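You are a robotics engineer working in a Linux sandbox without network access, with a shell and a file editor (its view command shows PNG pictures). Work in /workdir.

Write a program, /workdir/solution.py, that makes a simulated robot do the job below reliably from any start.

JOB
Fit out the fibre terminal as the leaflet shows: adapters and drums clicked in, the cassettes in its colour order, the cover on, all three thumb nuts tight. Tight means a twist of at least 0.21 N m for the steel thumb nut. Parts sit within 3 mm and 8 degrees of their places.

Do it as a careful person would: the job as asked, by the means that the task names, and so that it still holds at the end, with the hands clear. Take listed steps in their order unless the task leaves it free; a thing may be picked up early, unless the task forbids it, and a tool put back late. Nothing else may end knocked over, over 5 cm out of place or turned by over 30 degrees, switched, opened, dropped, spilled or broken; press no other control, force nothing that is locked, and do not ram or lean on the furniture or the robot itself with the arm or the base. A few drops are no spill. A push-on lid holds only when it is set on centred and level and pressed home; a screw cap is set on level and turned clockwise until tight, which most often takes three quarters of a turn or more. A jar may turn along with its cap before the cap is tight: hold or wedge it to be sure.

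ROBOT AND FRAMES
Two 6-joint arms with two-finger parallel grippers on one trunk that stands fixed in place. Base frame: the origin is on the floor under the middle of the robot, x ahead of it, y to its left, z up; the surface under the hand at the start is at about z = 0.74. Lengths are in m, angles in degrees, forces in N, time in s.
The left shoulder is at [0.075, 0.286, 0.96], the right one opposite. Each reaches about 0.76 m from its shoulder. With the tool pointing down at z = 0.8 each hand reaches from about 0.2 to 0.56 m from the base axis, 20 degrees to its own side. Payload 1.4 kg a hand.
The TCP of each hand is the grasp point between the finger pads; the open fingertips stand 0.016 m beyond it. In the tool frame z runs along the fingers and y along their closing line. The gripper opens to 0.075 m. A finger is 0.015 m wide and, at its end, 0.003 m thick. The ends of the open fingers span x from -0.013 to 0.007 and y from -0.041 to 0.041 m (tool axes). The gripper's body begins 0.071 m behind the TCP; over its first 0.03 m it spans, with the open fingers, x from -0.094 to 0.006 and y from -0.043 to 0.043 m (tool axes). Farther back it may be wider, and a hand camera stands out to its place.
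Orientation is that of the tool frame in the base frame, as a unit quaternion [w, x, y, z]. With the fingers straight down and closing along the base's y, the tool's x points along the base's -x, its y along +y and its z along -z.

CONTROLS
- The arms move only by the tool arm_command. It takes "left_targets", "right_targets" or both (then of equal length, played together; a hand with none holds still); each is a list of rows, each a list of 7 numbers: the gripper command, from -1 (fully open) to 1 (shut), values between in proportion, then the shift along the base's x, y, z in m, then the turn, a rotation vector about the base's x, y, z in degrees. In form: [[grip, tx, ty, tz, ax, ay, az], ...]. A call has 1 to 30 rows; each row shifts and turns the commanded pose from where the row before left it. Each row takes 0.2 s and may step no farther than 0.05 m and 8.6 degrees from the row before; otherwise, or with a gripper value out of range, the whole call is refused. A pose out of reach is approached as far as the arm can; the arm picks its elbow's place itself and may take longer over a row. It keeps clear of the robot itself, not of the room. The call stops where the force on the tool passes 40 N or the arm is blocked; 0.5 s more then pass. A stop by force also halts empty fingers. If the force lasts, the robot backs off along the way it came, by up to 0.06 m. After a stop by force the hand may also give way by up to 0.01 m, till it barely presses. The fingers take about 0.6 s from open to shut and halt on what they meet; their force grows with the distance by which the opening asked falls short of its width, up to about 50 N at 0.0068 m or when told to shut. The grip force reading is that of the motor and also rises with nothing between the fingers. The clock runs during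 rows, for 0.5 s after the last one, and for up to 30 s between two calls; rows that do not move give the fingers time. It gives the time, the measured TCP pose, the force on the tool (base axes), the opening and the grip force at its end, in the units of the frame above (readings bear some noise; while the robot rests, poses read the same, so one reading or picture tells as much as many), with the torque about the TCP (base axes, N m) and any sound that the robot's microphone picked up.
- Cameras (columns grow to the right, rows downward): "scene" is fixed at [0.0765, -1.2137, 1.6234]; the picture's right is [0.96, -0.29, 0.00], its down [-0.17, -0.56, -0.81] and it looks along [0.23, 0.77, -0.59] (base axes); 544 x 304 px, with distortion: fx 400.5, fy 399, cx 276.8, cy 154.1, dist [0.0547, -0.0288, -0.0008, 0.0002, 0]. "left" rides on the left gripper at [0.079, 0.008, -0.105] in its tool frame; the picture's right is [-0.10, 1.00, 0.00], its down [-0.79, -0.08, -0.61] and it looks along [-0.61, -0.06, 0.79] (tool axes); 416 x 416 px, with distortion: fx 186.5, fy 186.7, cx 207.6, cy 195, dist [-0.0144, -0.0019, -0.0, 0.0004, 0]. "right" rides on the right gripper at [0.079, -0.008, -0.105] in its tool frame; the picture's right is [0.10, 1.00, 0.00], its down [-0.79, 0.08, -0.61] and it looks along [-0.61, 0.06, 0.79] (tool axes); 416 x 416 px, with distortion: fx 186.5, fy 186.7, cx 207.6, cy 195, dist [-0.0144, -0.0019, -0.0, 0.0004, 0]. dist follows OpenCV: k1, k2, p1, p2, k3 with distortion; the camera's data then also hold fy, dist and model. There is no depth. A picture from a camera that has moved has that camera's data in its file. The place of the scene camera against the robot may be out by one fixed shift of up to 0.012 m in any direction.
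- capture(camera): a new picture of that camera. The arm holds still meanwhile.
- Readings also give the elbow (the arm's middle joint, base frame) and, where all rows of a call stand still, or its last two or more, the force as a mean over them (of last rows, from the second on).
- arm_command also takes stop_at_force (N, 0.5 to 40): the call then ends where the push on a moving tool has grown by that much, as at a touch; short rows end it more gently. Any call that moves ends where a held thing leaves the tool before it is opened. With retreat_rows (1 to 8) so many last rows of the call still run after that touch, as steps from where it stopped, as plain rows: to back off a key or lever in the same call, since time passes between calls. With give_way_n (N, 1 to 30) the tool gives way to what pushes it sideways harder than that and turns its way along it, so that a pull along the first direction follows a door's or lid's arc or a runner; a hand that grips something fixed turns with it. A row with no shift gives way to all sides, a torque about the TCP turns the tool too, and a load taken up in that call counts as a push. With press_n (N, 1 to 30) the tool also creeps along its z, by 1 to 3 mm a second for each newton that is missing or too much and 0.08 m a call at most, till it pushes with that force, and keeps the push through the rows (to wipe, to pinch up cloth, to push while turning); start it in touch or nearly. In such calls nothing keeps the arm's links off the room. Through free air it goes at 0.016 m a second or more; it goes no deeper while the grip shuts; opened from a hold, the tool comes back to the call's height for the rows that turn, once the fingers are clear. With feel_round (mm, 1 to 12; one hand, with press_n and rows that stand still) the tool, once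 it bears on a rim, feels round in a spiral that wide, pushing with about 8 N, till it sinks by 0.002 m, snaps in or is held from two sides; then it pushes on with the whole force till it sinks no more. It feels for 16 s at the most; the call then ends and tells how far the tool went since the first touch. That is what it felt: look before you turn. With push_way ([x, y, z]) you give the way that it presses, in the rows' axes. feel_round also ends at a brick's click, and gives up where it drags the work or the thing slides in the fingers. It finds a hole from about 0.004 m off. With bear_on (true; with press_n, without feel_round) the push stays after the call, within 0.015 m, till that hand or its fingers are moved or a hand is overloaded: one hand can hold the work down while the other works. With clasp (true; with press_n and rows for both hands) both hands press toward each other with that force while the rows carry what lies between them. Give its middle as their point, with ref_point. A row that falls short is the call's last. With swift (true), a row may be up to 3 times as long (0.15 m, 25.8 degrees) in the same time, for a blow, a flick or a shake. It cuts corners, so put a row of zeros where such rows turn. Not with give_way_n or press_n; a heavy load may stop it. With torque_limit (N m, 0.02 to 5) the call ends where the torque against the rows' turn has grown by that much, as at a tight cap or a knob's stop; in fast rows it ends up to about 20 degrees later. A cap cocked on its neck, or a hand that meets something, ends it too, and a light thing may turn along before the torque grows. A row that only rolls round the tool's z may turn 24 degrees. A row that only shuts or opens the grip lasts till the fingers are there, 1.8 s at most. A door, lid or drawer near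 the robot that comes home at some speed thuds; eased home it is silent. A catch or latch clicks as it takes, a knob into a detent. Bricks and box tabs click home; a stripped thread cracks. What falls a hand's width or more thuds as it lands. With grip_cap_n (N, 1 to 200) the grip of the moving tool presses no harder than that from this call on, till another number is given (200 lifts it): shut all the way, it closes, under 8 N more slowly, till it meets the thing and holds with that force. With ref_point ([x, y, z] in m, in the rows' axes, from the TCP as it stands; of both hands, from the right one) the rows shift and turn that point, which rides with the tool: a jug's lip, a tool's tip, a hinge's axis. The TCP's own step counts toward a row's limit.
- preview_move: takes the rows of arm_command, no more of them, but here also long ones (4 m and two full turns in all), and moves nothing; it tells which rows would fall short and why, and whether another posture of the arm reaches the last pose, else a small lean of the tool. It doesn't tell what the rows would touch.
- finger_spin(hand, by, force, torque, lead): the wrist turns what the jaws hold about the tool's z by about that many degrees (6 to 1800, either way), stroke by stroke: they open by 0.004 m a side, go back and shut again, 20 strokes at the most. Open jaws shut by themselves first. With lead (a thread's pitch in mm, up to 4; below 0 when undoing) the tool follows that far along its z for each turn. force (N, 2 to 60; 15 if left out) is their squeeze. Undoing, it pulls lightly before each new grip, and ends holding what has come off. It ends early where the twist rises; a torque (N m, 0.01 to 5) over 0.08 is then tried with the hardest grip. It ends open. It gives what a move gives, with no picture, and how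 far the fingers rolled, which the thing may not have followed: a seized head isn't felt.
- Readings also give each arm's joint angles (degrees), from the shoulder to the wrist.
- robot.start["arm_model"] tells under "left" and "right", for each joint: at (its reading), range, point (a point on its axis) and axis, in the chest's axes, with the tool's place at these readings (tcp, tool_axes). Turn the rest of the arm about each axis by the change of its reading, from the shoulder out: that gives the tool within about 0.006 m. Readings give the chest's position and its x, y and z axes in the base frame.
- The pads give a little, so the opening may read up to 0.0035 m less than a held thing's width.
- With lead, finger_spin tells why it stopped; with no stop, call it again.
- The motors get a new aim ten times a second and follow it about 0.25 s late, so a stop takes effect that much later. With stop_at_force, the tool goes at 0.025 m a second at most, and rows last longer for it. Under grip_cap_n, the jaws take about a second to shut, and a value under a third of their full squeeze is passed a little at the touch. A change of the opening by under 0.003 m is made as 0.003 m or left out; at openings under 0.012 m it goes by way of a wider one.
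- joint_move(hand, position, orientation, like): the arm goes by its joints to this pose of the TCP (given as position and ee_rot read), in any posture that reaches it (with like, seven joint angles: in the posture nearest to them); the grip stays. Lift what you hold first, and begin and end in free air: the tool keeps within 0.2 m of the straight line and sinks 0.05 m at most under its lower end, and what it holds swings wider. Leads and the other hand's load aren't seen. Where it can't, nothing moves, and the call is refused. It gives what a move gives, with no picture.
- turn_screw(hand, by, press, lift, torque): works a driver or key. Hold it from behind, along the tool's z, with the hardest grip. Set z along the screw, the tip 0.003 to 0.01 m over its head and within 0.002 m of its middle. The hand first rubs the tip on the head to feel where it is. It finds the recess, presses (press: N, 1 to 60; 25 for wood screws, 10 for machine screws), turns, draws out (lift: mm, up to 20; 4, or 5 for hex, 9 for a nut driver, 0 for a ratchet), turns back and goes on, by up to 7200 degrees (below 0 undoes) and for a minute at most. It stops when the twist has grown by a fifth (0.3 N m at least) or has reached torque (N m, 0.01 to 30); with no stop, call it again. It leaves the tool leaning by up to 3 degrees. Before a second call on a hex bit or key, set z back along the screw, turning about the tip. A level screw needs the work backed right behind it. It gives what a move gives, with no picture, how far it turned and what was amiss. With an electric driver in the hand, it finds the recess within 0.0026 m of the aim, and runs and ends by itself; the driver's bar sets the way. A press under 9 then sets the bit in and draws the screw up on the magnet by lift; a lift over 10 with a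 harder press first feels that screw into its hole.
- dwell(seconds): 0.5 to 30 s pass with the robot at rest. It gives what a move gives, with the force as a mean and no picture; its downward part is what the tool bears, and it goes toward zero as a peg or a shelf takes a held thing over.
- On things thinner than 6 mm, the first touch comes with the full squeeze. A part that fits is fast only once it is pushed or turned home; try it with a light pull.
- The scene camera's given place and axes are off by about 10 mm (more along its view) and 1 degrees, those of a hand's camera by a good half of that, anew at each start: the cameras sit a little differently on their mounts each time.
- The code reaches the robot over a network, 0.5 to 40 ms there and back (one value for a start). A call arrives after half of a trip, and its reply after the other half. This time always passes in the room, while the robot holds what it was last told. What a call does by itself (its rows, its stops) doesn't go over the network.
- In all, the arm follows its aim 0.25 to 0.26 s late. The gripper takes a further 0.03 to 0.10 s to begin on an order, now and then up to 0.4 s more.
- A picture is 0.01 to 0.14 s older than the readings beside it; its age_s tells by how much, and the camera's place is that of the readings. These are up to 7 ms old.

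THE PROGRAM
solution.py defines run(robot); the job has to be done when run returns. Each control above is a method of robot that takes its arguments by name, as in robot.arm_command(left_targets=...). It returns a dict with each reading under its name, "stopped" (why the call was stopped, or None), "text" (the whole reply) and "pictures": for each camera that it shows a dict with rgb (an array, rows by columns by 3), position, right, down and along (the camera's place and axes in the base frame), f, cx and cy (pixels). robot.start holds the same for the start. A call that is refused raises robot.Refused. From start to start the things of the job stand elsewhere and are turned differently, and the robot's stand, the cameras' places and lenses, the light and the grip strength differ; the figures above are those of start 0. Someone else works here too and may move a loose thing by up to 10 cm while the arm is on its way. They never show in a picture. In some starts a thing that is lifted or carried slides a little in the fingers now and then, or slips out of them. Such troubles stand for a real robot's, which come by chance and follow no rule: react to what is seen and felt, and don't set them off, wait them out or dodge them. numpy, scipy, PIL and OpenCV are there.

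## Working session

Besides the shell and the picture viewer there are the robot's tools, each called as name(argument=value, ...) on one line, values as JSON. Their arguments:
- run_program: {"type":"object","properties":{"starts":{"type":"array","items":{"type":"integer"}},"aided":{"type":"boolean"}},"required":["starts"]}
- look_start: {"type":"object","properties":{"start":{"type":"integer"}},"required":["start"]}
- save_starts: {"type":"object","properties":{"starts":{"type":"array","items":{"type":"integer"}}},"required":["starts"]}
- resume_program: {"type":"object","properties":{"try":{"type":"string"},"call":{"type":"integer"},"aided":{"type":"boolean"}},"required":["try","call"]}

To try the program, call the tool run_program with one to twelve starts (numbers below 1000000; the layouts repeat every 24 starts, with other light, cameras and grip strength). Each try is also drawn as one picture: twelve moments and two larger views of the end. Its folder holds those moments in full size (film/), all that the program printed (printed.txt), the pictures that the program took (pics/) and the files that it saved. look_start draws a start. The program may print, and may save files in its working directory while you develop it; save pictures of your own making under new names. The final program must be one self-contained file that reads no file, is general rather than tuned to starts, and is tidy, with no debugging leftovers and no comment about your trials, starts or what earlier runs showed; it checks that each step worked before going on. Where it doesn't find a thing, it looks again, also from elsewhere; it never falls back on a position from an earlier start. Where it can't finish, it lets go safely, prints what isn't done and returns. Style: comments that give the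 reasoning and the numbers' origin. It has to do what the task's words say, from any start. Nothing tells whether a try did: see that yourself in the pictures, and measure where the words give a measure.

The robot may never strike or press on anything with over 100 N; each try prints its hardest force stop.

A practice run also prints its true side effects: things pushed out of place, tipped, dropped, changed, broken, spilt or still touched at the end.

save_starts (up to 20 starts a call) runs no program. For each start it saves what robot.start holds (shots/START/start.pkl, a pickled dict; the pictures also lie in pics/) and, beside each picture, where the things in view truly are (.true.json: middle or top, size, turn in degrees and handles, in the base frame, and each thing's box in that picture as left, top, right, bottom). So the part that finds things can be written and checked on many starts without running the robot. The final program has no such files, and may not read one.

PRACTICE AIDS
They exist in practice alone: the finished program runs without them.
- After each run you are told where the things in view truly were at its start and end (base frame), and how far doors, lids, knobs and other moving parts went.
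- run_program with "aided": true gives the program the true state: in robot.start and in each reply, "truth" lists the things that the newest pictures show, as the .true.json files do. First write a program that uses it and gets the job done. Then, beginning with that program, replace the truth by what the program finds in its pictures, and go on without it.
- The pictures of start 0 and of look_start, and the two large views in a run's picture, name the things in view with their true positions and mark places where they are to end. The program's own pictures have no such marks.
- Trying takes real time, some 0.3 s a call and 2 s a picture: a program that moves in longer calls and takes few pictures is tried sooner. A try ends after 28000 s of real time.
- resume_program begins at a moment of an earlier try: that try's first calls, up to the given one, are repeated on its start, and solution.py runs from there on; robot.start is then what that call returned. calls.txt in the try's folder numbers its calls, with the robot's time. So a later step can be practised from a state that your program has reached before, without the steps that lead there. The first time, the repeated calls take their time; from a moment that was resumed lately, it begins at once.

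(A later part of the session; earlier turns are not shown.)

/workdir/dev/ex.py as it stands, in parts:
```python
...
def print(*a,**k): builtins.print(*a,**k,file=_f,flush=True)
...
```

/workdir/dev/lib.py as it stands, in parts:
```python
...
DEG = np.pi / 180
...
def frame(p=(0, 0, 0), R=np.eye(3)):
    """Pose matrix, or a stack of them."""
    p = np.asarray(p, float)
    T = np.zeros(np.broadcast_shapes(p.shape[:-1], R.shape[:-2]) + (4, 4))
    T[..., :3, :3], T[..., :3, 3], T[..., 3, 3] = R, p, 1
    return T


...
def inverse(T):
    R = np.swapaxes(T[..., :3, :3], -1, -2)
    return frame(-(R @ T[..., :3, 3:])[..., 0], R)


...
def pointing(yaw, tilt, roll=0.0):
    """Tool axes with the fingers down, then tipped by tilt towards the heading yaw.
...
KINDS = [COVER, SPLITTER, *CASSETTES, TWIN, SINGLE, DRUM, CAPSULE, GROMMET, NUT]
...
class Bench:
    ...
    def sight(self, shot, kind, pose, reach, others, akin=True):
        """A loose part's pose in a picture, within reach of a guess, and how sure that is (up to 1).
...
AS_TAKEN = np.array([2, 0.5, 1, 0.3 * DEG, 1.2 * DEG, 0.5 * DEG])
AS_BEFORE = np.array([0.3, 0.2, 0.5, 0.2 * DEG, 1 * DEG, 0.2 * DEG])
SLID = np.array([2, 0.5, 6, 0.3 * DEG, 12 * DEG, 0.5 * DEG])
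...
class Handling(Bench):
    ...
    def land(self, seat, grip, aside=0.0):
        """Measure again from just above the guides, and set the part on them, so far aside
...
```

```bash
cd /workdir/dev; export OMP_NUM_THREADS=1; cat > /tmp/t.py <<'E'
import pickle,numpy as np,re,glob,collections
def nums(s): return np.array([float(x) for x in re.findall(r'-?\d+\.?\d*(?:e-?\d+)?',s)])
D=collections.defaultdict(list); F=collections.defaultdict(list)
for d in sorted(glob.glob('/workdir/runs/02[56]_*')+glob.glob('/workdir/runs/030_*')):
    fresh=None;st=0
    for l in open(d+'/log.txt'):
        m=re.match(r'\[(\d+)s c(\d+) p(\d+)\] (.*)',l)
        if not m: continue
        s=m[4]
        if s.startswith('PLAN'): tilt=int(s.split()[-3]) if s.startswith('PLAN fit') else None
        if s.startswith('took '): st=1; kind=re.match(r'took ([a-z ]+) error',s)[1].split()[-1]; took=nums(s)
        if s.startswith('grip ') and st==1 and 'unseen' not in s:
            fresh=nums(s); st=2
            if tilt is not None: F[kind].append((fresh[1],fresh[3],tilt,fresh[0],took[2],took[4],took[0]))
        if s.startswith('truly') and st in(2,3):
            st+=1
            if st==4 and tilt is not None: D[kind].append((fresh[1],fresh[3],fresh[-6],fresh[-4],*nums(s)[:3],tilt))
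np.set_printoptions(precision=2,suppress=True,linewidth=160)
for k,v in D.items():
    A=np.array(v); r=A[:,0]-A[:,2]
    print(k,len(A),'e mean',A[:,4:7].mean(0),'sd',A[:,4:7].std(0),'resid x mean/sd',r.mean().round(2),r.std().round(2),'slope',np.polyfit(r,A[:,4],1) if len(A)>3 else '')
for k,v in F.items():
    A=np.array(v); print(k,len(A),'raw x,z mean',A[:,:2].mean(0),'sd',A[:,:2].std(0),'corr',np.corrcoef(A[:,0],A[:,1])[0,1].round(2),'x vs took x',np.polyfit(A[:,4],A[:,0],1))
A=np.array(F['nut']); print(A[np.argsort(A[:,0])][np.r_[0:6,40:46,-14:0]])
E
python /tmp/t.py; sed -n 1,250p ../src/d_vision.py
```

```text
adapter 181 e mean [-0.79  0.06 -0.2 ] sd [7.53 0.61 2.67] resid x mean/sd 0.6 1.76 slope [ 0.43 -1.05]
splitter 35 e mean [ 0.6  -0.01 -0.37] sd [1.35 0.65 0.66] resid x mean/sd 1.74 1.19 slope [ 1.02 -1.17]
cassette 138 e mean [ 0.96  0.14 -0.05] sd [1.22 0.56 0.68] resid x mean/sd 1.17 1.15 slope [ 0.9 -0.1]
capsule 33 e mean [ 1.04 -0.08 -0.38] sd [1.51 0.46 1.29] resid x mean/sd -0.47 1.53 slope [0.79 1.41]
grommet 99 e mean [ 0.52 -0.03 -0.65] sd [1.11 0.48 1.14] resid x mean/sd 2.44 1.37 slope [ 0.34 -0.32]
cover 33 e mean [ 0.91 -0.29 -0.8 ] sd [1.   0.56 0.68] resid x mean/sd 0.23 0.36 slope [-0.03  0.92]
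drum 7 e mean [ 0.79 -0.   -0.6 ] sd [0.85 0.48 0.63] resid x mean/sd 0.09 0.69 slope [1.13 0.69]
nut 1 e mean [ 0.3 -0.2 -0.5] sd [0. 0. 0.] resid x mean/sd -0.5 0.0 slope 
adapter 185 raw x,z mean [ 1.16 -0.3 ] sd [2.58 1.48] corr -0.51 x vs took x [0.75 1.31]
splitter 36 raw x,z mean [ 2.28 -1.92] sd [3.24 0.6 ] corr 0.18 x vs took x [1.7  1.65]
cassette 147 raw x,z mean [ 1.83 -1.68] sd [3.32 1.12] corr 0.14 x vs took x [1.08 1.23]
nut 96 raw x,z mean [ 1.09 -0.67] sd [2.33 1.39] corr -0.57 x vs took x [-0.46  1.45]
drum 65 raw x,z mean [1.41 0.36] sd [2.09 1.44] corr -0.42 x vs took x [0.59 1.74]
capsule 33 raw x,z mean [-0.1   0.58] sd [2.01 1.46] corr -0.26 x vs took x [-0.62 -0.31]
grommet 100 raw x,z mean [ 3.78 -2.15] sd [1.88 1.59] corr -0.56 x vs took x [0.24 3.85]
cover 35 raw x,z mean [ 1.17 -0.17] sd [1.79 0.64] corr -0.37 x vs took x [0.88 1.28]
[[-5.    1.2  16.   26.6   2.2   2.5   3.49]
 [-4.8   1.1  16.   26.5   2.9   2.2   2.32]
 [-3.7   0.9  16.   26.    1.1   1.7   3.01]
 [-3.5  -0.9   8.   26.1   0.7   0.3   4.83]
 [-3.   -0.3  16.   26.7  -1.   -1.3   3.82]
 [-2.6  -0.6  16.   26.5   1.   -1.3   2.94]
 [ 0.6   0.9  16.   26.4   1.3   0.4  -1.07]
 [ 0.7   0.6   8.   26.3   0.9  -1.   -0.6 ]
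 [ 0.7  -0.6  16.   26.6   0.9   1.    0.23]
 [ 0.9  -0.3  16.   26.1   0.3  -0.1  -0.74]
 [ 0.9  -1.8  16.   26.6   0.8   2.4   2.1 ]
 [ 1.   -0.2   8.   26.4   0.5  -0.    0.32]
 [ 3.   -0.    8.   26.8   1.4   1.   -0.71]
 [ 3.2   0.1   8.   26.3  -0.    0.4  -1.65]
 [ 3.2   1.4   8.   26.7   1.5   0.1  -1.37]
 [ 3.3  -4.7  16.   26.3  -0.7  -0.9   2.12]
 [ 3.5   0.7   8.   26.9  -0.1  -0.6  -1.31]
 [ 3.7  -0.6   8.   26.6  -1.2  -1.6  -2.09]
 [ 4.   -2.1   8.   26.3   1.3   0.5  -0.46]
 [ 4.3  -2.8  16.   26.8   3.1   2.2   0.12]
 [ 5.4  -4.3  16.   26.5  -0.3  -0.1   0.62]
 [ 5.9  -2.    8.   26.2  -0.1  -0.2  -1.52]
 [ 6.2  -4.   16.   26.2  -0.   -1.1   0.13]
 [ 7.   -4.2   8.   26.8  -0.   -0.1  -0.97]
 [ 7.   -4.6  16.   26.9   2.    0.8  -0.95]
 [ 8.2  -4.1  16.   26.8   0.1   0.6  -1.98]]


# ---------------------------------------------------------------- pictures

# Spreads (mm, radians) of what is known about a pose before a picture is fitted.
UNKNOWN = np.array([50, 50, 50, 0.3, 0.3, 0.3])
STANDING = np.array([50, 50, 1.0, 0.004, 0.004, 1.0])
LEANING = np.array([50, 50, 1.0, 0.15, 0.15, 1.0])
TABLE_COLOUR = np.array([160.0, 183, 190])  # in white light
# What will do to know a part again from close by, where the hand shades it and steel mirrors the hand.
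AKIN = dict(orange="warm", brown="warm", yellow="warm", steel="grey")


class Shot:
    """One picture of a hand camera, with the state of its arm and the known things that hide the table."""

    def __init__(self, picture, arm, clutter=()):
        self.clutter = clutter
        self.rgb = np.ascontiguousarray(picture["rgb"])
        self.size = np.array(self.rgb.shape[1::-1])
        self.focal = np.array([picture["f"], picture["fy"]])
        self.centre = np.array([picture["cx"], picture["cy"]])
        self.lens = np.array(picture["dist"], float)
        self.arm, self.q, self.opening = arm, arm.q.copy(), arm.opening
        self.refresh()

    def refresh(self):
        """Work out the camera's place anew, from what is now known about the arm."""
        self.tool = self.arm.true_pose(self.q)
        self.pose = self.tool @ self.arm.mount
        self._fingers = self._grain = self._image = self._colours = None

    @property
    def reddened(self):
        """Whether the camera's cast makes the red run over even on the table."""
        return self.arm.balance[0] < 0.65

    @property
    def image(self):
        if self._image is None:
            # A channel that has run over may be as bright as the others.
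            image = (self.rgb * self.arm.balance).astype(np.float32)
            full = np.repeat(image.max(2, keepdims=True), 3, 2)
            if self.reddened:  # red then follows from the other two, as it does for the table and for yellow
                step = cv2.GaussianBlur(image[..., 1] - image[..., 2], (0, 0), 1)
                full[..., 0] = np.maximum(image[..., 0], image[..., 1] + np.minimum(0.6 * step, 3.3 * step))
            self._image = cv2.GaussianBlur(np.where(self.rgb > 250, full, image), (0, 0), 0.6)
        return self._image

    def ground(self):
        """Logarithms of the colours on the near part of the table, where no known thing hides it."""
        points = patch(np.arange(300, 760, 8), span(560, 8), 0)
        points = points[np.linalg.norm(points - self.pose[:3, 3], axis=1) < 2 * self.pose[2, 3]]
        u, v = self.pixels(points[self.shows(points, self.clutter)]).astype(int).T
        return np.log(self.image[v, u] + 10)

    def white_balance(self):
        """Gains that undo the camera's colour cast. The table is the bluest of the large surfaces."""
        light = self.ground()
        light = light[light[:, 1] > np.median(light[:, 1]) - 0.4]
        order = np.argsort(light[:, 2] - light[:, 0])
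        table = np.median(light[order[int(0.65 * len(order)):int(0.9 * len(order))]], 0)
        # Where the table's red runs over, its shaded parts tell how much that is.
        r, g, b = (np.log(np.exp(light) - 9) - np.log(np.exp(table) - 9)).T
        shaded = (abs(b - g) < 0.04) & (r < -0.03)
        if np.exp(table[0]) > 258 and shaded.any():
            table[0] += np.median((r - g)[shaded])
        gains = (TABLE_COLOUR - 10) / (np.exp(table) - 10)
        return gains / gains.prod() ** (1 / 3)

    @property
    def fingers(self):
        """Mask of the pixels that the hand itself takes up."""
        if self._fingers is None:
            mask = np.zeros(self.rgb.shape[:2], np.uint8)
            for piece in hand_pieces(self.opening):
                corners = np.clip(self.pixels(apply(self.tool, piece)), -2000, 2000)
                cv2.fillConvexPoly(mask, cv2.convexHull((corners * 8).astype(np.int32)), 1, shift=3)
            self._fingers = cv2.dilate(mask, np.ones((3, 3))) > 0
        return self._fingers

    @property
    def grain(self):
        """Edge normals as complex numbers of twice their angle, of size near 1 at a clear edge."""
        if self._grain is None:
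            gx, gy = (cv2.Sobel(self.image, -1, *d, scale=1 / 8) for d in ((1, 0), (0, 1)))
            xx, yy, xy = (cv2.GaussianBlur(g.mean(2), (0, 0), 0.5) for g in (gx * gx, gy * gy, gx * gy))
            faint = 4.0  # grey levels a pixel; the grain of a bare surface stays below it
            self._grain = (xx - yy + 2j * xy) / (xx + yy + faint ** 2) * ~self.fingers
        return self._grain

    @property
    def colours(self):
        """Masks of the colours, judged against the blue of the table to undo cast and exposure.

        The limits part the clusters that the parts' pixels form, from full glare to shade.
        """
        if self._colours is None:
            light, ground = np.log(self.image + 10), self.ground()
            r, g, b = ground.T
            table = ground[(b - r > 0.06) & (b - r < 0.35) & (abs(2 * g - r - b - 0.09) < 0.1) & (g > 4.4)]
            if len(table) > 150:
                self.arm.table_colour = np.median(table[table[:, 1] >= np.percentile(table[:, 1], 40)], 0)
            r, g, b = np.moveaxis(light - self.arm.table_colour, -1, 0)
            cool, lime, bright = b - r, g - (r + b) / 2, (r + g + b) / 3
            warm = cool < -0.32
            green = ~warm & (lime > 0.09 + 0.3 * np.maximum(cool, 0))
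            blue = ~green & (cool > 0.03) & ((lime < 0.12 * cool - 0.045) | (cool > 0.5))
            R, G, B = np.moveaxis(np.exp(light - self.arm.table_colour) * TABLE_COLOUR, -1, 0)
            yellow = warm & (G - B > 0.62 * (R - B)) & (bright > 0.1 + 0.6 * cool)
            red, dull = (cool < -0.38) & ~yellow, bright < 0.45 * cool - 0.03
            plain = ~green & ~blue & (cool > -0.38)
            either = self.reddened & warm & (self.rgb[..., 0] > 250)  # without their red, these look like yellow
            self._colours = dict(
                green=green | either, blue=blue, yellow=yellow, orange=red & ~dull | either, brown=red & dull,
                black=plain & (bright < np.where(cool < -0.06, -0.28, -0.6)),
                pale=plain & ~yellow & (cool < -0.09) & (bright > -0.28),
                table=plain & (cool > -0.08) & (bright > -0.45))
            self._colours.update(steel=self._colours["pale"], warm=warm, plain=plain, grey=plain & (cool < -0.07),
                                 light=plain & (cool < -0.07) & (bright > -0.6))
        return self._colours

    def pixels(self, points):
        local = (points - self.pose[:3, 3]) @ self.pose[:3, :3]
        depth = np.maximum(local[..., 2], 1.0)
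        x, y = local[..., 0] / depth, local[..., 1] / depth
        r = np.minimum(x * x + y * y, 4)
        k1, k2, p1, p2 = self.lens[:4]
        gain = 1 + k1 * r + k2 * r * r
        u = x * gain + 2 * p1 * x * y + p2 * (r + 2 * x * x)
        v = y * gain + 2 * p2 * x * y + p1 * (r + 2 * y * y)
        return np.stack([u, v], -1) * self.focal + self.centre

    def plan_view(self, xs, ys, z):
        """The picture laid on a level grid, and where the grid is in free view."""
        points = np.stack(np.broadcast_arrays(xs[:, None], ys, z), -1)
        return self.sample(self.pixels(points)), self.shows(points)

    def sample(self, uv, image=None):
        return cv2.remap(self.image if image is None else image, uv.astype(np.float32), None,
                         cv2.INTER_CUBIC, borderMode=cv2.BORDER_REPLICATE)

    def shows(self, points, others=()):
        """Which points are in the picture and hidden neither by the hand nor by other things."""
        uv = self.pixels(points)
        seen = (uv > 2).all(-1) & (uv < self.size - 3).all(-1)
        u, v = np.rint(uv[seen]).astype(int).T
        seen[seen] = ~self.fingers[v, u]
        for shape, pose in others:
            back = inverse(pose)
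            seen[seen] = ~shape.hides(apply(back, self.pose[:3, 3]), apply(back, points[seen]), 0.3)
        return seen

    def visible(self, shape, pose, others=()):
        edges = shape.edges(apply(inverse(pose), self.pose[:3, 3]))
        seen = self.shows(apply(pose, edges[0]), others)
        return [part[seen] for part in edges]

    def normals(self, pose, points, ways):
        """Pixels of edge points, the edges' normals there, and pixels per mm along them."""
        uv = self.pixels(apply(pose, points))
        along = self.pixels(apply(pose, points + ways)) - uv
        scale = np.linalg.norm(along, axis=-1) + 1e-9
        return uv, along[..., ::-1] * [-1, 1] / scale[..., None], scale

    def measure(self, pose, points, ways, runs, radius):
        """For each edge point: how far the picture's edge lies off it (pixels), the weight
        of that finding, and how the point moves across its edge with a step of the pose."""
        uv, normal, scale = self.normals(pose, points, ways)
        offsets = span(radius + 0.5, 0.5)
        profile = self.sample(uv[:, None] + normal[:, None] * offsets[:, None])
        slope, offsets = profile[:, 2:] - profile[:, :-2], offsets[1:-1]
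        # Averaging with the neighbours on the same edge brings out faint edges.
        joined = (runs[1:] == runs[:-1]).astype(np.float32)
        total = slope.copy()
        total[1:] += slope[:-1] * joined[:, None, None]
        total[:-1] += slope[1:] * joined[:, None, None]
        g = np.sqrt((total ** 2).mean(2)) / (1 + np.r_[0, joined] + np.r_[joined, 0])[:, None]
        peak = (g[:, 1:-1] >= g[:, :-2]) & (g[:, 1:-1] > np.maximum(g[:, 2:], 2))
        appeal = peak * np.sqrt(g[:, 1:-1]) * np.exp(-0.5 * (offsets[1:-1] / (0.6 * radius)) ** 2)
        best, row, found = appeal.argmax(1) + 1, np.arange(len(g)), peak.any(1)
        a, b, c = g[row, best - 1], g[row, best], g[row, best + 1]
        off = found * (offsets[best] + 0.25 * (a - c) / np.minimum(a - 2 * b + c, -1e-6))
        weight = found * np.minimum(b / 20, 1) * np.minimum(scale, 1)
        relative = inverse(self.pose) @ pose
        local = apply(relative, points)
        pull = normal * self.focal / local[:, 2:]
        pull = np.c_[pull, -(pull * local[:, :2]).sum(1) / local[:, 2]] @ relative[:3, :3]
        return off, weight, np.c_[pull, np.cross(points, pull)]

    def fit(self, shape, pose, spread, radii=(3, 2, 2, 1.5), others=()):
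        """The pose near the given one that lays the shape's edges on the picture's, and the
        share of its edge points that then lie within 0.8 pixel of one.

        The spread is six numbers in the shape's axes, or six steps that are each as likely.
        """
        anchor, spread = pose, np.diag(spread) if np.ndim(spread) == 1 else np.array(spread)
        prior = np.linalg.inv(spread.T @ spread)
        for i, radius in enumerate(radii):
            if i % 3 == 0:
                edges = self.visible(shape, pose, others)
            if len(edges[0]) < 12:
                return pose, 0.0
            off, weight, J = self.measure(pose, *edges, radius)
            step, back = np.zeros(6), prior @ step_to(pose, anchor)
            for width in (0.6, 0.25, 0.2, 0.2):
                w = weight / (1 + ((off - J @ step) / (radius * width)) ** 2) ** 1.5
                step = np.linalg.solve(J.T @ (J * w[:, None]) + prior, J.T @ (w * off) + back)
            pose = nudged(pose, step)
        return pose, float(np.mean((abs(off - J @ step) < 0.8) & (weight > 0)))

    def scan(self, shape, poses, others=(), most=160):
        """How well the shape's edges agree with the picture at each of many similar poses."""
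        points, ways, _ = self.visible(shape, poses[len(poses) // 2], others)
        if len(points) < 12:
            return np.zeros(len(poses))
        thinned = slice(None, None, len(points) // most + 1)
        uv, normal, _ = self.normals(poses, points[thinned], ways[thinned])
        u, v = np.moveaxis(np.clip(np.rint(uv), 0, self.size - 1).astype(int), -1, 0)
        return (self.grain[v, u] * (normal[..., 0] - 1j * normal[..., 1]) ** 2).real.mean(-1)

    def search(self, shape, poses, spread, others=(), tries=3, radii=(3, 2, 2, 1.5)):
        """Fit from the most promising of many poses; the best result and its share of edges."""
        scores = self.scan(shape, poses, others)
        corners = self.pixels(apply(poses, [shape.low, shape.high])).reshape(len(poses), -1)
        results = []
        for _ in range(tries):
            i = scores.argmax()
            results.append(self.fit(shape, poses[i], spread, radii, others))
            scores[abs(corners - corners[i]).max(1) < 3] = -1
        return max(results, key=lambda result: result[1])


def best_oblong(field, xs, ys, half, border, yaws):
    """Pose of the oblong that holds most of a field (+1 to -1 on a level grid) and
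    has least of it in a border, between the given distances, round it."""
    reach = span(np.hypot(*half) + border[1], xs[1] - xs[0])
    grid = np.stack(np.broadcast_arrays(reach[:, None], reach, 0), -1)
    found = []
    for yaw in np.multiply(yaws, DEG):
        beyond = (abs(grid @ rot(2, yaw))[..., :2] - half).max(-1)
        inside, outside = beyond < 0, (beyond > border[0]) & (beyond < border[1])
        kernel = inside / inside.sum() - 0.7 * outside / outside.sum()
        score = cv2.filter2D(field.astype(np.float32), -1, kernel.astype(np.float32), borderType=cv2.BORDER_CONSTANT)
        i, j = np.unravel_index(score.argmax(), score.shape)
        found.append((score[i, j], xs[i], ys[j], yaw))
    return flat(*max(found)[1:])


def find_housing(shot):
```

```bash
cd /workdir/dev; export OMP_NUM_THREADS=1; cat >> /tmp/t.py <<'E'
print('-----')
from scipy.optimize import least_squares
for k,v in D.items():
    A=np.array(v)
    if len(A)<7: continue
    A=A[abs(A[:,4])<8]
    tx=A[:,2]+A[:,4]; tz=A[:,3]-A[:,6]; X=np.c_[A[:,0],A[:,1],np.ones(len(A))]
    for nm,t,b,raw in(('x',tx,A[:,2],A[:,0]),('z',tz,A[:,3],A[:,1])):
        c=least_squares(lambda c:X@c-t,np.zeros(3),loss='soft_l1',f_scale=0.7).x
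        f=lambda e:'%.2f/%.2f/%.1f'%(np.median(e),1.48*np.median(abs(e-np.median(e))),np.percentile(abs(e),95))
        print(k,len(A),nm,c,'fit',f(X@c-t),'believed',f(b-t),'raw',f(raw-t),'true',f(t))
E
python /tmp/t.py | sed -n '/-----/,$p'
```

```text
-----
adapter 174 x [ 0.87  0.13 -0.11] fit 0.03/0.61/1.3 believed -0.40/1.41/2.9 raw 0.30/0.74/1.8 true 1.00/2.07/4.3
adapter 174 z [0.09 0.9  0.9 ] fit 0.01/0.63/1.0 believed -0.60/1.04/2.5 raw -1.00/0.59/2.0 true 0.60/1.18/3.1
splitter 35 x [ 1.   -0.05 -1.22] fit 0.01/0.57/1.2 believed -0.70/1.48/3.0 raw 1.10/0.59/2.0 true 1.40/3.85/6.0
splitter 35 z [-0.08  0.92  1.45] fit -0.05/0.45/0.8 believed -0.30/0.59/1.7 raw -1.40/0.44/2.1 true -0.40/0.89/1.7
cassette 138 x [1.   0.31 0.32] fit -0.01/0.56/1.0 believed -1.10/1.04/2.6 raw 0.20/0.59/1.2 true 2.10/2.22/5.6
cassette 138 z [-0.01  0.85  0.69] fit 0.02/0.43/0.9 believed 0.00/0.59/1.3 raw -0.90/0.44/1.8 true -0.70/0.74/1.9
capsule 33 x [0.97 0.34 1.26] fit -0.02/0.91/1.3 believed -1.10/1.33/3.8 raw -1.70/1.04/3.0 true 1.60/1.92/4.6
capsule 33 z [0.04 0.59 0.22] fit -0.07/0.71/1.9 believed -0.80/1.04/2.4 raw 0.20/0.89/1.9 true 0.80/0.59/2.9
grommet 99 x [ 0.7   0.29 -0.17] fit 0.02/0.98/2.1 believed -0.40/0.89/2.4 raw 2.00/1.04/4.1 true 2.00/1.33/4.2
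grommet 99 z [0.08 0.34 1.11] fit 0.04/0.65/1.5 believed -0.50/0.59/2.4 raw -2.70/1.18/5.6 true 0.70/0.74/2.4
cover 33 x [ 0.84 -0.05  0.81] fit -0.00/0.32/2.5 believed -0.80/0.44/2.2 raw -0.70/0.30/3.0 true 1.40/1.63/4.7
cover 33 z [-0.06  1.03  1.01] fit -0.01/0.30/1.7 believed -0.80/0.74/1.7 raw -0.90/0.44/1.7 true 0.70/1.04/2.1
drum 7 x [ 0.92 -0.3   1.05] fit -0.04/0.44/0.4 believed -0.70/1.04/2.1 raw -0.70/0.44/1.2 true 2.90/0.44/3.2
drum 7 z [0.09 1.22 0.12] fit -0.02/0.24/0.4 believed -0.50/0.44/1.4 raw -0.50/0.30/0.7 true 1.30/0.74/2.0
```

```bash
cd /workdir/dev; export OMP_NUM_THREADS=1; cat > /tmp/t.py <<'E'
import pickle,numpy as np,re,glob,collections
import matplotlib; matplotlib.use('Agg'); import matplotlib.pyplot as P
E
python /tmp/t.py 2>&1 | tail -1; cat > /tmp/t.py <<'E'
import pickle,numpy as np,re,glob,collections
from scipy.optimize import minimize
from scipy.special import expit
def nums(s): return np.array([float(x) for x in re.findall(r'-?\d+\.?\d*(?:e-?\d+)?',s)])
out=[]
for d in sorted(glob.glob('/workdir/runs/02[456]_*')+glob.glob('/workdir/runs/030_*')):
    last=None;k=0;acc=np.zeros(6)
    for l in open(d+'/log.txt'):
        m=re.match(r'\[(\d+)s c(\d+) p(\d+)\] (.*)',l)
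        if not m: continue
        s=m[4]
        if s.startswith('took thumb'): k=0;acc=None
        if s.startswith('PLAN fit'): w=s.split(); name=w[2]; tilt=w[-3]
        if s.startswith('grip thumb'):
            v=nums(s)
            if acc is None: acc=np.zeros(6); last=np.zeros(6); first=v[1:7]; bel=v[-6:]
            else: last=v[1:7]+acc; acc=acc+v[-6:]
        if s.startswith('landed'): land=nums(s); before=last
        if s.startswith('turned'): turned=nums(s)
        if s.startswith('pulled'):
            v=nums(s); ok=v[8]<-2.6 if len(v)>8 else v[2]-land[6]<3
            if k==0: out.append((ok,last[4],land[0],land[1],land[2]-land[6],first[0],first[2],bel[0],first[4],name=='stack',int(tilt)))
            k+=1
A=np.array(out,float); np.set_printoptions(precision=1,suppress=True,linewidth=160)
ok,th,lx,ly,lz,rx,rz,bx,rp,st,ti=A.T
def nll(p,full=False):
    x=lx+p[0]*(rx-bx)+p[1]+p[5]*st+p[6]*bx; r=np.hypot(x,p[4]*ly); P=np.clip(0.95*expit((p[2]-r)/abs(p[3])),0.02,0.98)
    e=-(ok*np.log(P)+(1-ok)*np.log(1-P)).sum(); big=(abs(th)>3)&(ok==0)
    if full: return x,big
    return e+0.05*((p-[0,0,2,.7,1,0,0])**2).sum()
for a0 in(-1,0,1):
    r=minimize(nll,[a0,0,2,.7,1,0,0],method='Nelder-Mead',options=dict(maxiter=5000)); print(r.x.round(2),round(r.fun,1),'null',round(-len(ok)*(ok.mean()*np.log(ok.mean())+(1-ok.mean())*np.log(1-ok.mean())),1))
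print(len(A),'landed x',np.percentile(lx,[10,50,90]),'y',np.percentile(ly,[10,50,90]))
print('fail: th lx ly lz rx rz bx rp stack tilt'); F=A[ok==0]; print(F[np.argsort(F[:,1])][:,1:])
for a,b in((-9,-2),(-2,-1),(-1,0),(0,1),(1,9)): m=(lx>=a)&(lx<b); print(a,b,m.sum(),ok[m].mean().round(2))
E
python /tmp/t.py
```

```text
ModuleNotFoundError: No module named 'matplotlib'
[-2.3 -0.6  5.4  2.1 -1.7  0.5 -0.3] 61.7 null 72.2
[ 1.1  0.5  3.1  1.   1.2 -1.2  0.1] 57.6 null 72.2
[ 1.1  0.5  3.   1.   1.2 -0.8 -0.1] 57.2 null 72.2
117 landed x [-0.7  0.1  1.3] y [-0.8  0.1  0.8]
fail: th lx ly lz rx rz bx rp stack tilt
[[-8.7 -1.  -0.4 -1.   1.8  0.7  1.8  2.4  0.  16. ]
 [-7.9 -0.5 -0.6 -0.2  3.7 -0.6  2.3  2.2  0.   8. ]
 [-7.7 -1.6  0.  -0.3  0.9 -0.3  0.4  1.5  1.  16. ]
 [-7.7  0.3  0.8 -0.4  6.3 -2.2  3.4  2.   0.   8. ]
 [-7.2 -0.  -0.1 -0.8  5.9 -2.   3.1  3.   0.   8. ]
 [-7.   1.5  0.3 -1.2 -0.9  0.6 -0.2  2.3  0.  16. ]
 [-6.8 -0.3  0.   0.9  1.  -0.2  0.6  1.8  0.   8. ]
 [-6.7  3.1  0.2  0.4  4.  -2.1  1.9  2.   0.   8. ]
 [-6.5  0.6 -0.1  0.2 -0.4 -1.3 -1.1  1.1  0.   8. ]
 [-5.1  1.1 -0.9  0.   1.  -0.4  0.4  2.3  0.   8. ]
 [-5.  -1.1  1.1 -0.7  1.8 -0.4  0.9  1.4  1.  16. ]
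 [-4.4  0.3  0.6 -0.2  0.7 -0.6  0.1  1.2  1.  16. ]
 [-4.4 -0.2 -0.2  1.  -0.2 -2.4 -1.7  1.   0.   8. ]
 [-3.   0.7 -0.  -2.7  2.4 -0.3  1.6  2.2  0.   8. ]
 [-2.9  0.6 -0.8  0.6  4.3 -2.8  0.8  0.   1.  16. ]
 [-2.9  0.2 -0.8 -1.6  1.8 -1.   0.6  0.9  0.   8. ]
 [-2.4  1.2 -0.  -0.1 -2.6 -0.6 -2.1  1.6  0.  16. ]
 [-1.9  2.1 -0.6  0.7  2.9 -2.8  0.1  2.2  0.  16. ]
 [-1.8  1.3  0.2  2.5  1.8 -2.3 -0.2  3.2  0.   8. ]
 [-1.1  1.4  0.6  1.6  7.  -4.2  2.8  2.8  0.   8. ]
 [-0.8  0.6 -1.6  3.   4.7 -1.9  2.4  2.2  0.   8. ]
 [-0.5 -0.4  0.2  1.   2.5 -0.3  1.4  2.   0.  16. ]
 [-0.5  1.4 -0.8 -0.4 -1.9 -1.  -2.   1.4  0.  16. ]
 [-0.4  1.8 -3.3  1.2  3.3 -4.7 -1.4 -6.2  1.  16. ]
 [ 0.2  1.2  0.9 -0.2  7.  -4.6  0.9 -4.8  1.  16. ]
 [ 0.8  0.5 -2.1  0.8  1.9 -0.   1.2  1.6  0.  16. ]
 [ 1.1 -1.5  0.6 -0.1  6.2 -4.   1.  -7.   1.  16. ]
 [ 1.3 -0.1  0.4 -1.1 -0.4 -0.9 -0.9  0.1  1.  16. ]
 [ 1.4 -0.  -0.8  9.6  0.1  0.7  0.6  2.1  0.  16. ]
 [ 2.2  3.   0.9 -0.3  8.2 -4.1  2.3 -6.1  0.  16. ]
 [ 2.2  1.2 -1.1 -1.3  2.1  0.8  2.1  2.8  1.   8. ]
 [ 2.6  0.6 -0.4  0.2  1.6 -1.9 -0.4  0.2  1.  16. ]
 [ 3.7  0.3  1.4  3.9  5.4 -4.3  0.4 -4.1  0.  16. ]
 [ 6.3  0.2 -0.3 -1.4 -1.5  0.6 -0.7  1.5  0.   8. ]
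 [ 7.8 -1.9  1.5 -2.5 -5.   1.2 -2.3  2.   0.  16. ]
 [10.9  1.8 -0.6 -2.7 -3.7  0.9 -1.7  1.3  1.  16. ]]
-9 -2 1 1.0
-2 -1 5 0.2
-1 0 41 0.85
0 1 49 0.73
1 9 21 0.38
```

```bash
cd /workdir/dev; export OMP_NUM_THREADS=1; cat > /tmp/t.py <<'E'
import pickle,numpy as np,re,glob,collections
from lib import *
def nums(s): return np.array([float(x) for x in re.findall(r'-?\d+\.?\d*(?:e-?\d+)?',s)])
D=collections.defaultdict(list); L=[]
for d in sorted(glob.glob('/workdir/runs/02[456]_*')+glob.glob('/workdir/runs/030_*')):
    fresh=None;st=0
    for l in open(d+'/log.txt'):
        m=re.match(r'\[(\d+)s c(\d+) p(\d+)\] (.*)',l)
        if not m: continue
        s=m[4]
        if s.startswith('PLAN'): tilt=int(s.split()[-3]) if s.startswith('PLAN fit') else None
        if s.startswith('took '): st=1; kind=re.match(r'took ([a-z ]+) error',s)[1]; seq=[]
        if s.startswith('grip ') and st and 'unseen' not in s: seq.append(nums(s))
        if s.startswith('truly') and st and tilt is not None and seq:
            st+=1
            if st==3: D[kind.split()[-1]].append((kind,list(seq),nums(s)[:3],tilt))
KK={k.name:k for k in KINDS}; U=np.r_[1,1,1,DEG,DEG,DEG]
def bel(change,kind,sight,usual,P):
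    noise=np.diag(np.repeat([0.5,45*DEG/kind.radius],3)**2)
    noise[:3,:3]+=np.outer(sight,sight)/(sight@sight)*(0.5+P['a']/kind.radius)**2
    o=[]
    for spread,odds in((usual,1),(P['slid'],0.05)):
        total=noise+np.diag(spread**2); pull=np.linalg.solve(total,change)
        o.append((change@pull+np.linalg.slogdet(total)[1]-2*np.log(odds),spread**2*pull))
    return min(o,key=lambda o:o[0])[1]
def test(P):
  print(P)
  for k,v in D.items():
    E=[]
    for name,seq,e,tilt in v:
        if abs(e[0])>9: continue
        kind=KK[name]; pads=frame([0,0,8],pointing(0,tilt*DEG).T); sight=(inverse(pads)@frame([79,0,-105]))[:3,3]
        old=sum(q[-6:] for q in seq); true=old[:3]+[e[0],e[1],-e[2]]
        ch=seq[0][1:7]*U; ch[:3]+=sight*P['sh'].get(k,0)/kind.radius+[0,0,P['z']]
        g=bel(ch,kind,sight,P['taken'],P); accold=np.zeros(6); accnew=np.zeros(6)
        for q in seq[1:]:
            raw=q[1:7]+accold; accold=accold+q[-6:]; accnew=accnew+bel(raw*U-accnew,kind,sight,AS_BEFORE,P)
        E.append((g+accnew)[:3]-true)
    E=np.array(E); f=lambda e:'%5.2f/%.2f/%.1f/%.1f'%(np.median(e),1.48*np.median(abs(e-np.median(e))),np.percentile(abs(e),95),abs(e).max())
    print('  %-9s'%k,len(E),'x',f(E[:,0]),' z',f(E[:,2]))
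test(dict(a=70,slid=SLID,taken=AS_TAKEN,sh={},z=0))
S=SLID.copy();S[0]=5;T=AS_TAKEN.copy();T[0]=3;T[2]=1.5
test(dict(a=12,slid=S,taken=T,sh=dict(grommet=.3,splitter=.3,capsule=-.15),z=.8))
test(dict(a=25,slid=S,taken=T,sh=dict(grommet=.3,splitter=.3,capsule=-.15),z=.8))
E
PYTHONPATH=.:$PYTHONPATH python /tmp/t.py
```

```text
{'a': 70, 'slid': array([2. , 0.5, 6. , 0. , 0.2, 0. ]), 'taken': array([2. , 0.5, 1. , 0. , 0. , 0. ]), 'sh': {}, 'z': 0}
  adapter   229 x -0.37/1.30/2.8/6.8  z -0.58/1.02/2.3/3.8
  splitter  44 x -0.58/1.37/3.1/3.6  z -0.40/0.63/1.9/2.1
  cassette  175 x -1.02/1.16/3.0/4.5  z -0.00/0.71/1.3/1.9
  capsule   42 x -1.08/1.19/3.5/5.2  z -0.25/1.05/1.7/4.8
  grommet   123 x -0.51/0.99/2.5/4.1  z -0.41/0.69/2.0/7.6
  cover     43 x -0.82/0.60/2.0/4.7  z -0.80/0.73/1.6/2.0
  drum      11 x -0.73/1.01/4.5/6.6  z -0.39/0.96/1.3/1.4
  nut       1 x -0.33/0.00/0.3/0.3  z -0.52/0.00/0.5/0.5
{'a': 12, 'slid': array([5. , 0.5, 6. , 0. , 0.2, 0. ]), 'taken': array([3. , 0.5, 1.5, 0. , 0. , 0. ]), 'sh': {'grommet': 0.3, 'splitter': 0.3, 'capsule': -0.15}, 'z': 0.8}
  adapter   229 x  0.32/0.64/1.6/2.2  z -0.35/0.56/1.3/1.9
  splitter  44 x  0.29/0.63/1.4/1.6  z -0.17/0.45/0.9/1.1
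  cassette  175 x  0.14/0.59/1.0/1.9  z  0.01/0.47/0.9/1.1
  capsule   42 x -0.15/0.88/1.4/3.0  z -0.21/0.67/1.1/3.4
  grommet   123 x  0.01/1.03/2.2/3.1  z -0.16/0.79/1.9/6.5
  cover     43 x -0.62/0.45/2.4/4.2  z -0.18/0.55/1.1/1.8
  drum      11 x -0.49/0.48/8.2/14.8  z  0.24/0.33/3.6/6.4
  nut       1 x -0.49/0.00/0.5/0.5  z  0.43/0.00/0.4/0.4
{'a': 25, 'slid': array([5. , 0.5, 6. , 0. , 0.2, 0. ]), 'taken': array([3. , 0.5, 1.5, 0. , 0. , 0. ]), 'sh': {'grommet': 0.3, 'splitter': 0.3, 'capsule': -0.15}, 'z': 0.8}
  adapter   229 x  0.31/0.77/1.7/2.5  z -0.33/0.63/1.4/2.4
  splitter  44 x  0.19/0.59/1.5/1.8  z -0.10/0.47/0.9/1.1
  cassette  175 x  0.02/0.64/1.1/3.0  z  0.07/0.52/0.9/1.1
  capsule   42 x -0.12/0.81/1.9/3.9  z -0.26/0.75/1.3/3.9
  grommet   123 x  0.03/0.99/1.9/3.0  z -0.13/0.68/1.8/6.8
  cover     43 x -0.61/0.47/2.4/4.2  z -0.18/0.55/1.2/1.8
  drum      11 x -0.29/0.37/7.7/13.8  z  0.02/0.55/3.4/5.7
  nut       1 x -0.15/0.00/0.1/0.1  z  0.15/0.00/0.1/0.1
```

```bash
cd /workdir/dev; export OMP_NUM_THREADS=1; grep -h -B12 "truly drum" ../runs/02[456]*/log.txt ../runs/030*/log.txt | grep -E "truly drum|grip drum" | sed -E 's/ +/ /g' | cut -c1-140 | awk '{print}' | grep -B3 -A1 -E "truly drum \[ ?-?([4-9]|1[0-9])" | head -30; sed -n 250,496p ../src/d_vision.py | grep -n "^def \|^class \|    def "
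```

```text
[1429s c964 p177] grip drum 31.3 [ 2.6 0.2 1. 0.2 -0.5 -0. ] 0.79 0.79 => [ 2.4 0.1 0.9 0. -0.1 -0. ]
[1434s c967 p178] grip drum 31.3 [-0.1 -0.2 0. -0.1 -0. -0. ] 0.75 0.75 => [-0. -0. -0. -0. -0. -0.]
[1439s c973 p179] grip drum 31.3 [ 5.8 0.1 13.1 0. 29.1 0. ] 0.69 0.76 => [ 2.1 0.1 15.2 0. 27.6 0. ]
[1439s c973 p179] truly drum [ 4.7 0.4 14.7] tilt 0 est 27.84
[1460s c988 p180] grip drum 31.5 [-12.5 -0. -6.5 0.1 16.4 -0.3] 0.41 0.68 => [ -3.4 -0.3 -12.2 0. 15.6 -0. ]
[1460s c988 p180] truly drum [6.7 0.2 0.4] tilt 14 est 12.13
[1470s c995 p181] truly drum [ 5.7 1.5 -0.6] tilt 25 est 1.62
[1473s c999 p182] truly drum [ 7.2 -0.2 -1.1] tilt 25 est 0.96
[1490s c1010 p183] truly drum [ 6. -0.9 -1.1] tilt 22 est 0.37
[1506s c1021 p184] truly drum [ 6.8 -1.6 -1.9] tilt 22 est 0.91
[1522s c1032 p185] grip drum 31.6 [-2.9 -0.2 -2.2 -0.1 -6. 0.4] 0.33 0.55 => [-0.9 -0.1 -3.5 -0. -5.7 0. ]
1:def find_housing(shot):
15:    def attempt(pose, reach, tries):
33:def slid_along_view(shot, pose, step):
40:def refind_housing(shot, guess, reach, others=(), tries=3, shape=HOUSING.shape):
46:def paint_match(shot, kind, poses, others=(), akin=False):
51:    def hits(colour, points):
57:    def share(hit, seen):
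73:def best_painted(shot, kind, poses, others=(), akin=False):
82:def spot(shot, kind, z, others=()):
111:class Clues:
114:    def __init__(self, shot, kind, known):
143:    def votes(self, points):
152:    def rate(self, pose, reach):
161:        def at(uv):
181:    def sureness(self, pose):
195:def crossing(clues, points):
202:def best_lie(clues, points, attitudes, reach, housing):
210:    def aboard(middle):
213:    def grounded(R, middle):
218:    def rated(R, middle, reach):
240:def all_attitudes(kind):
```

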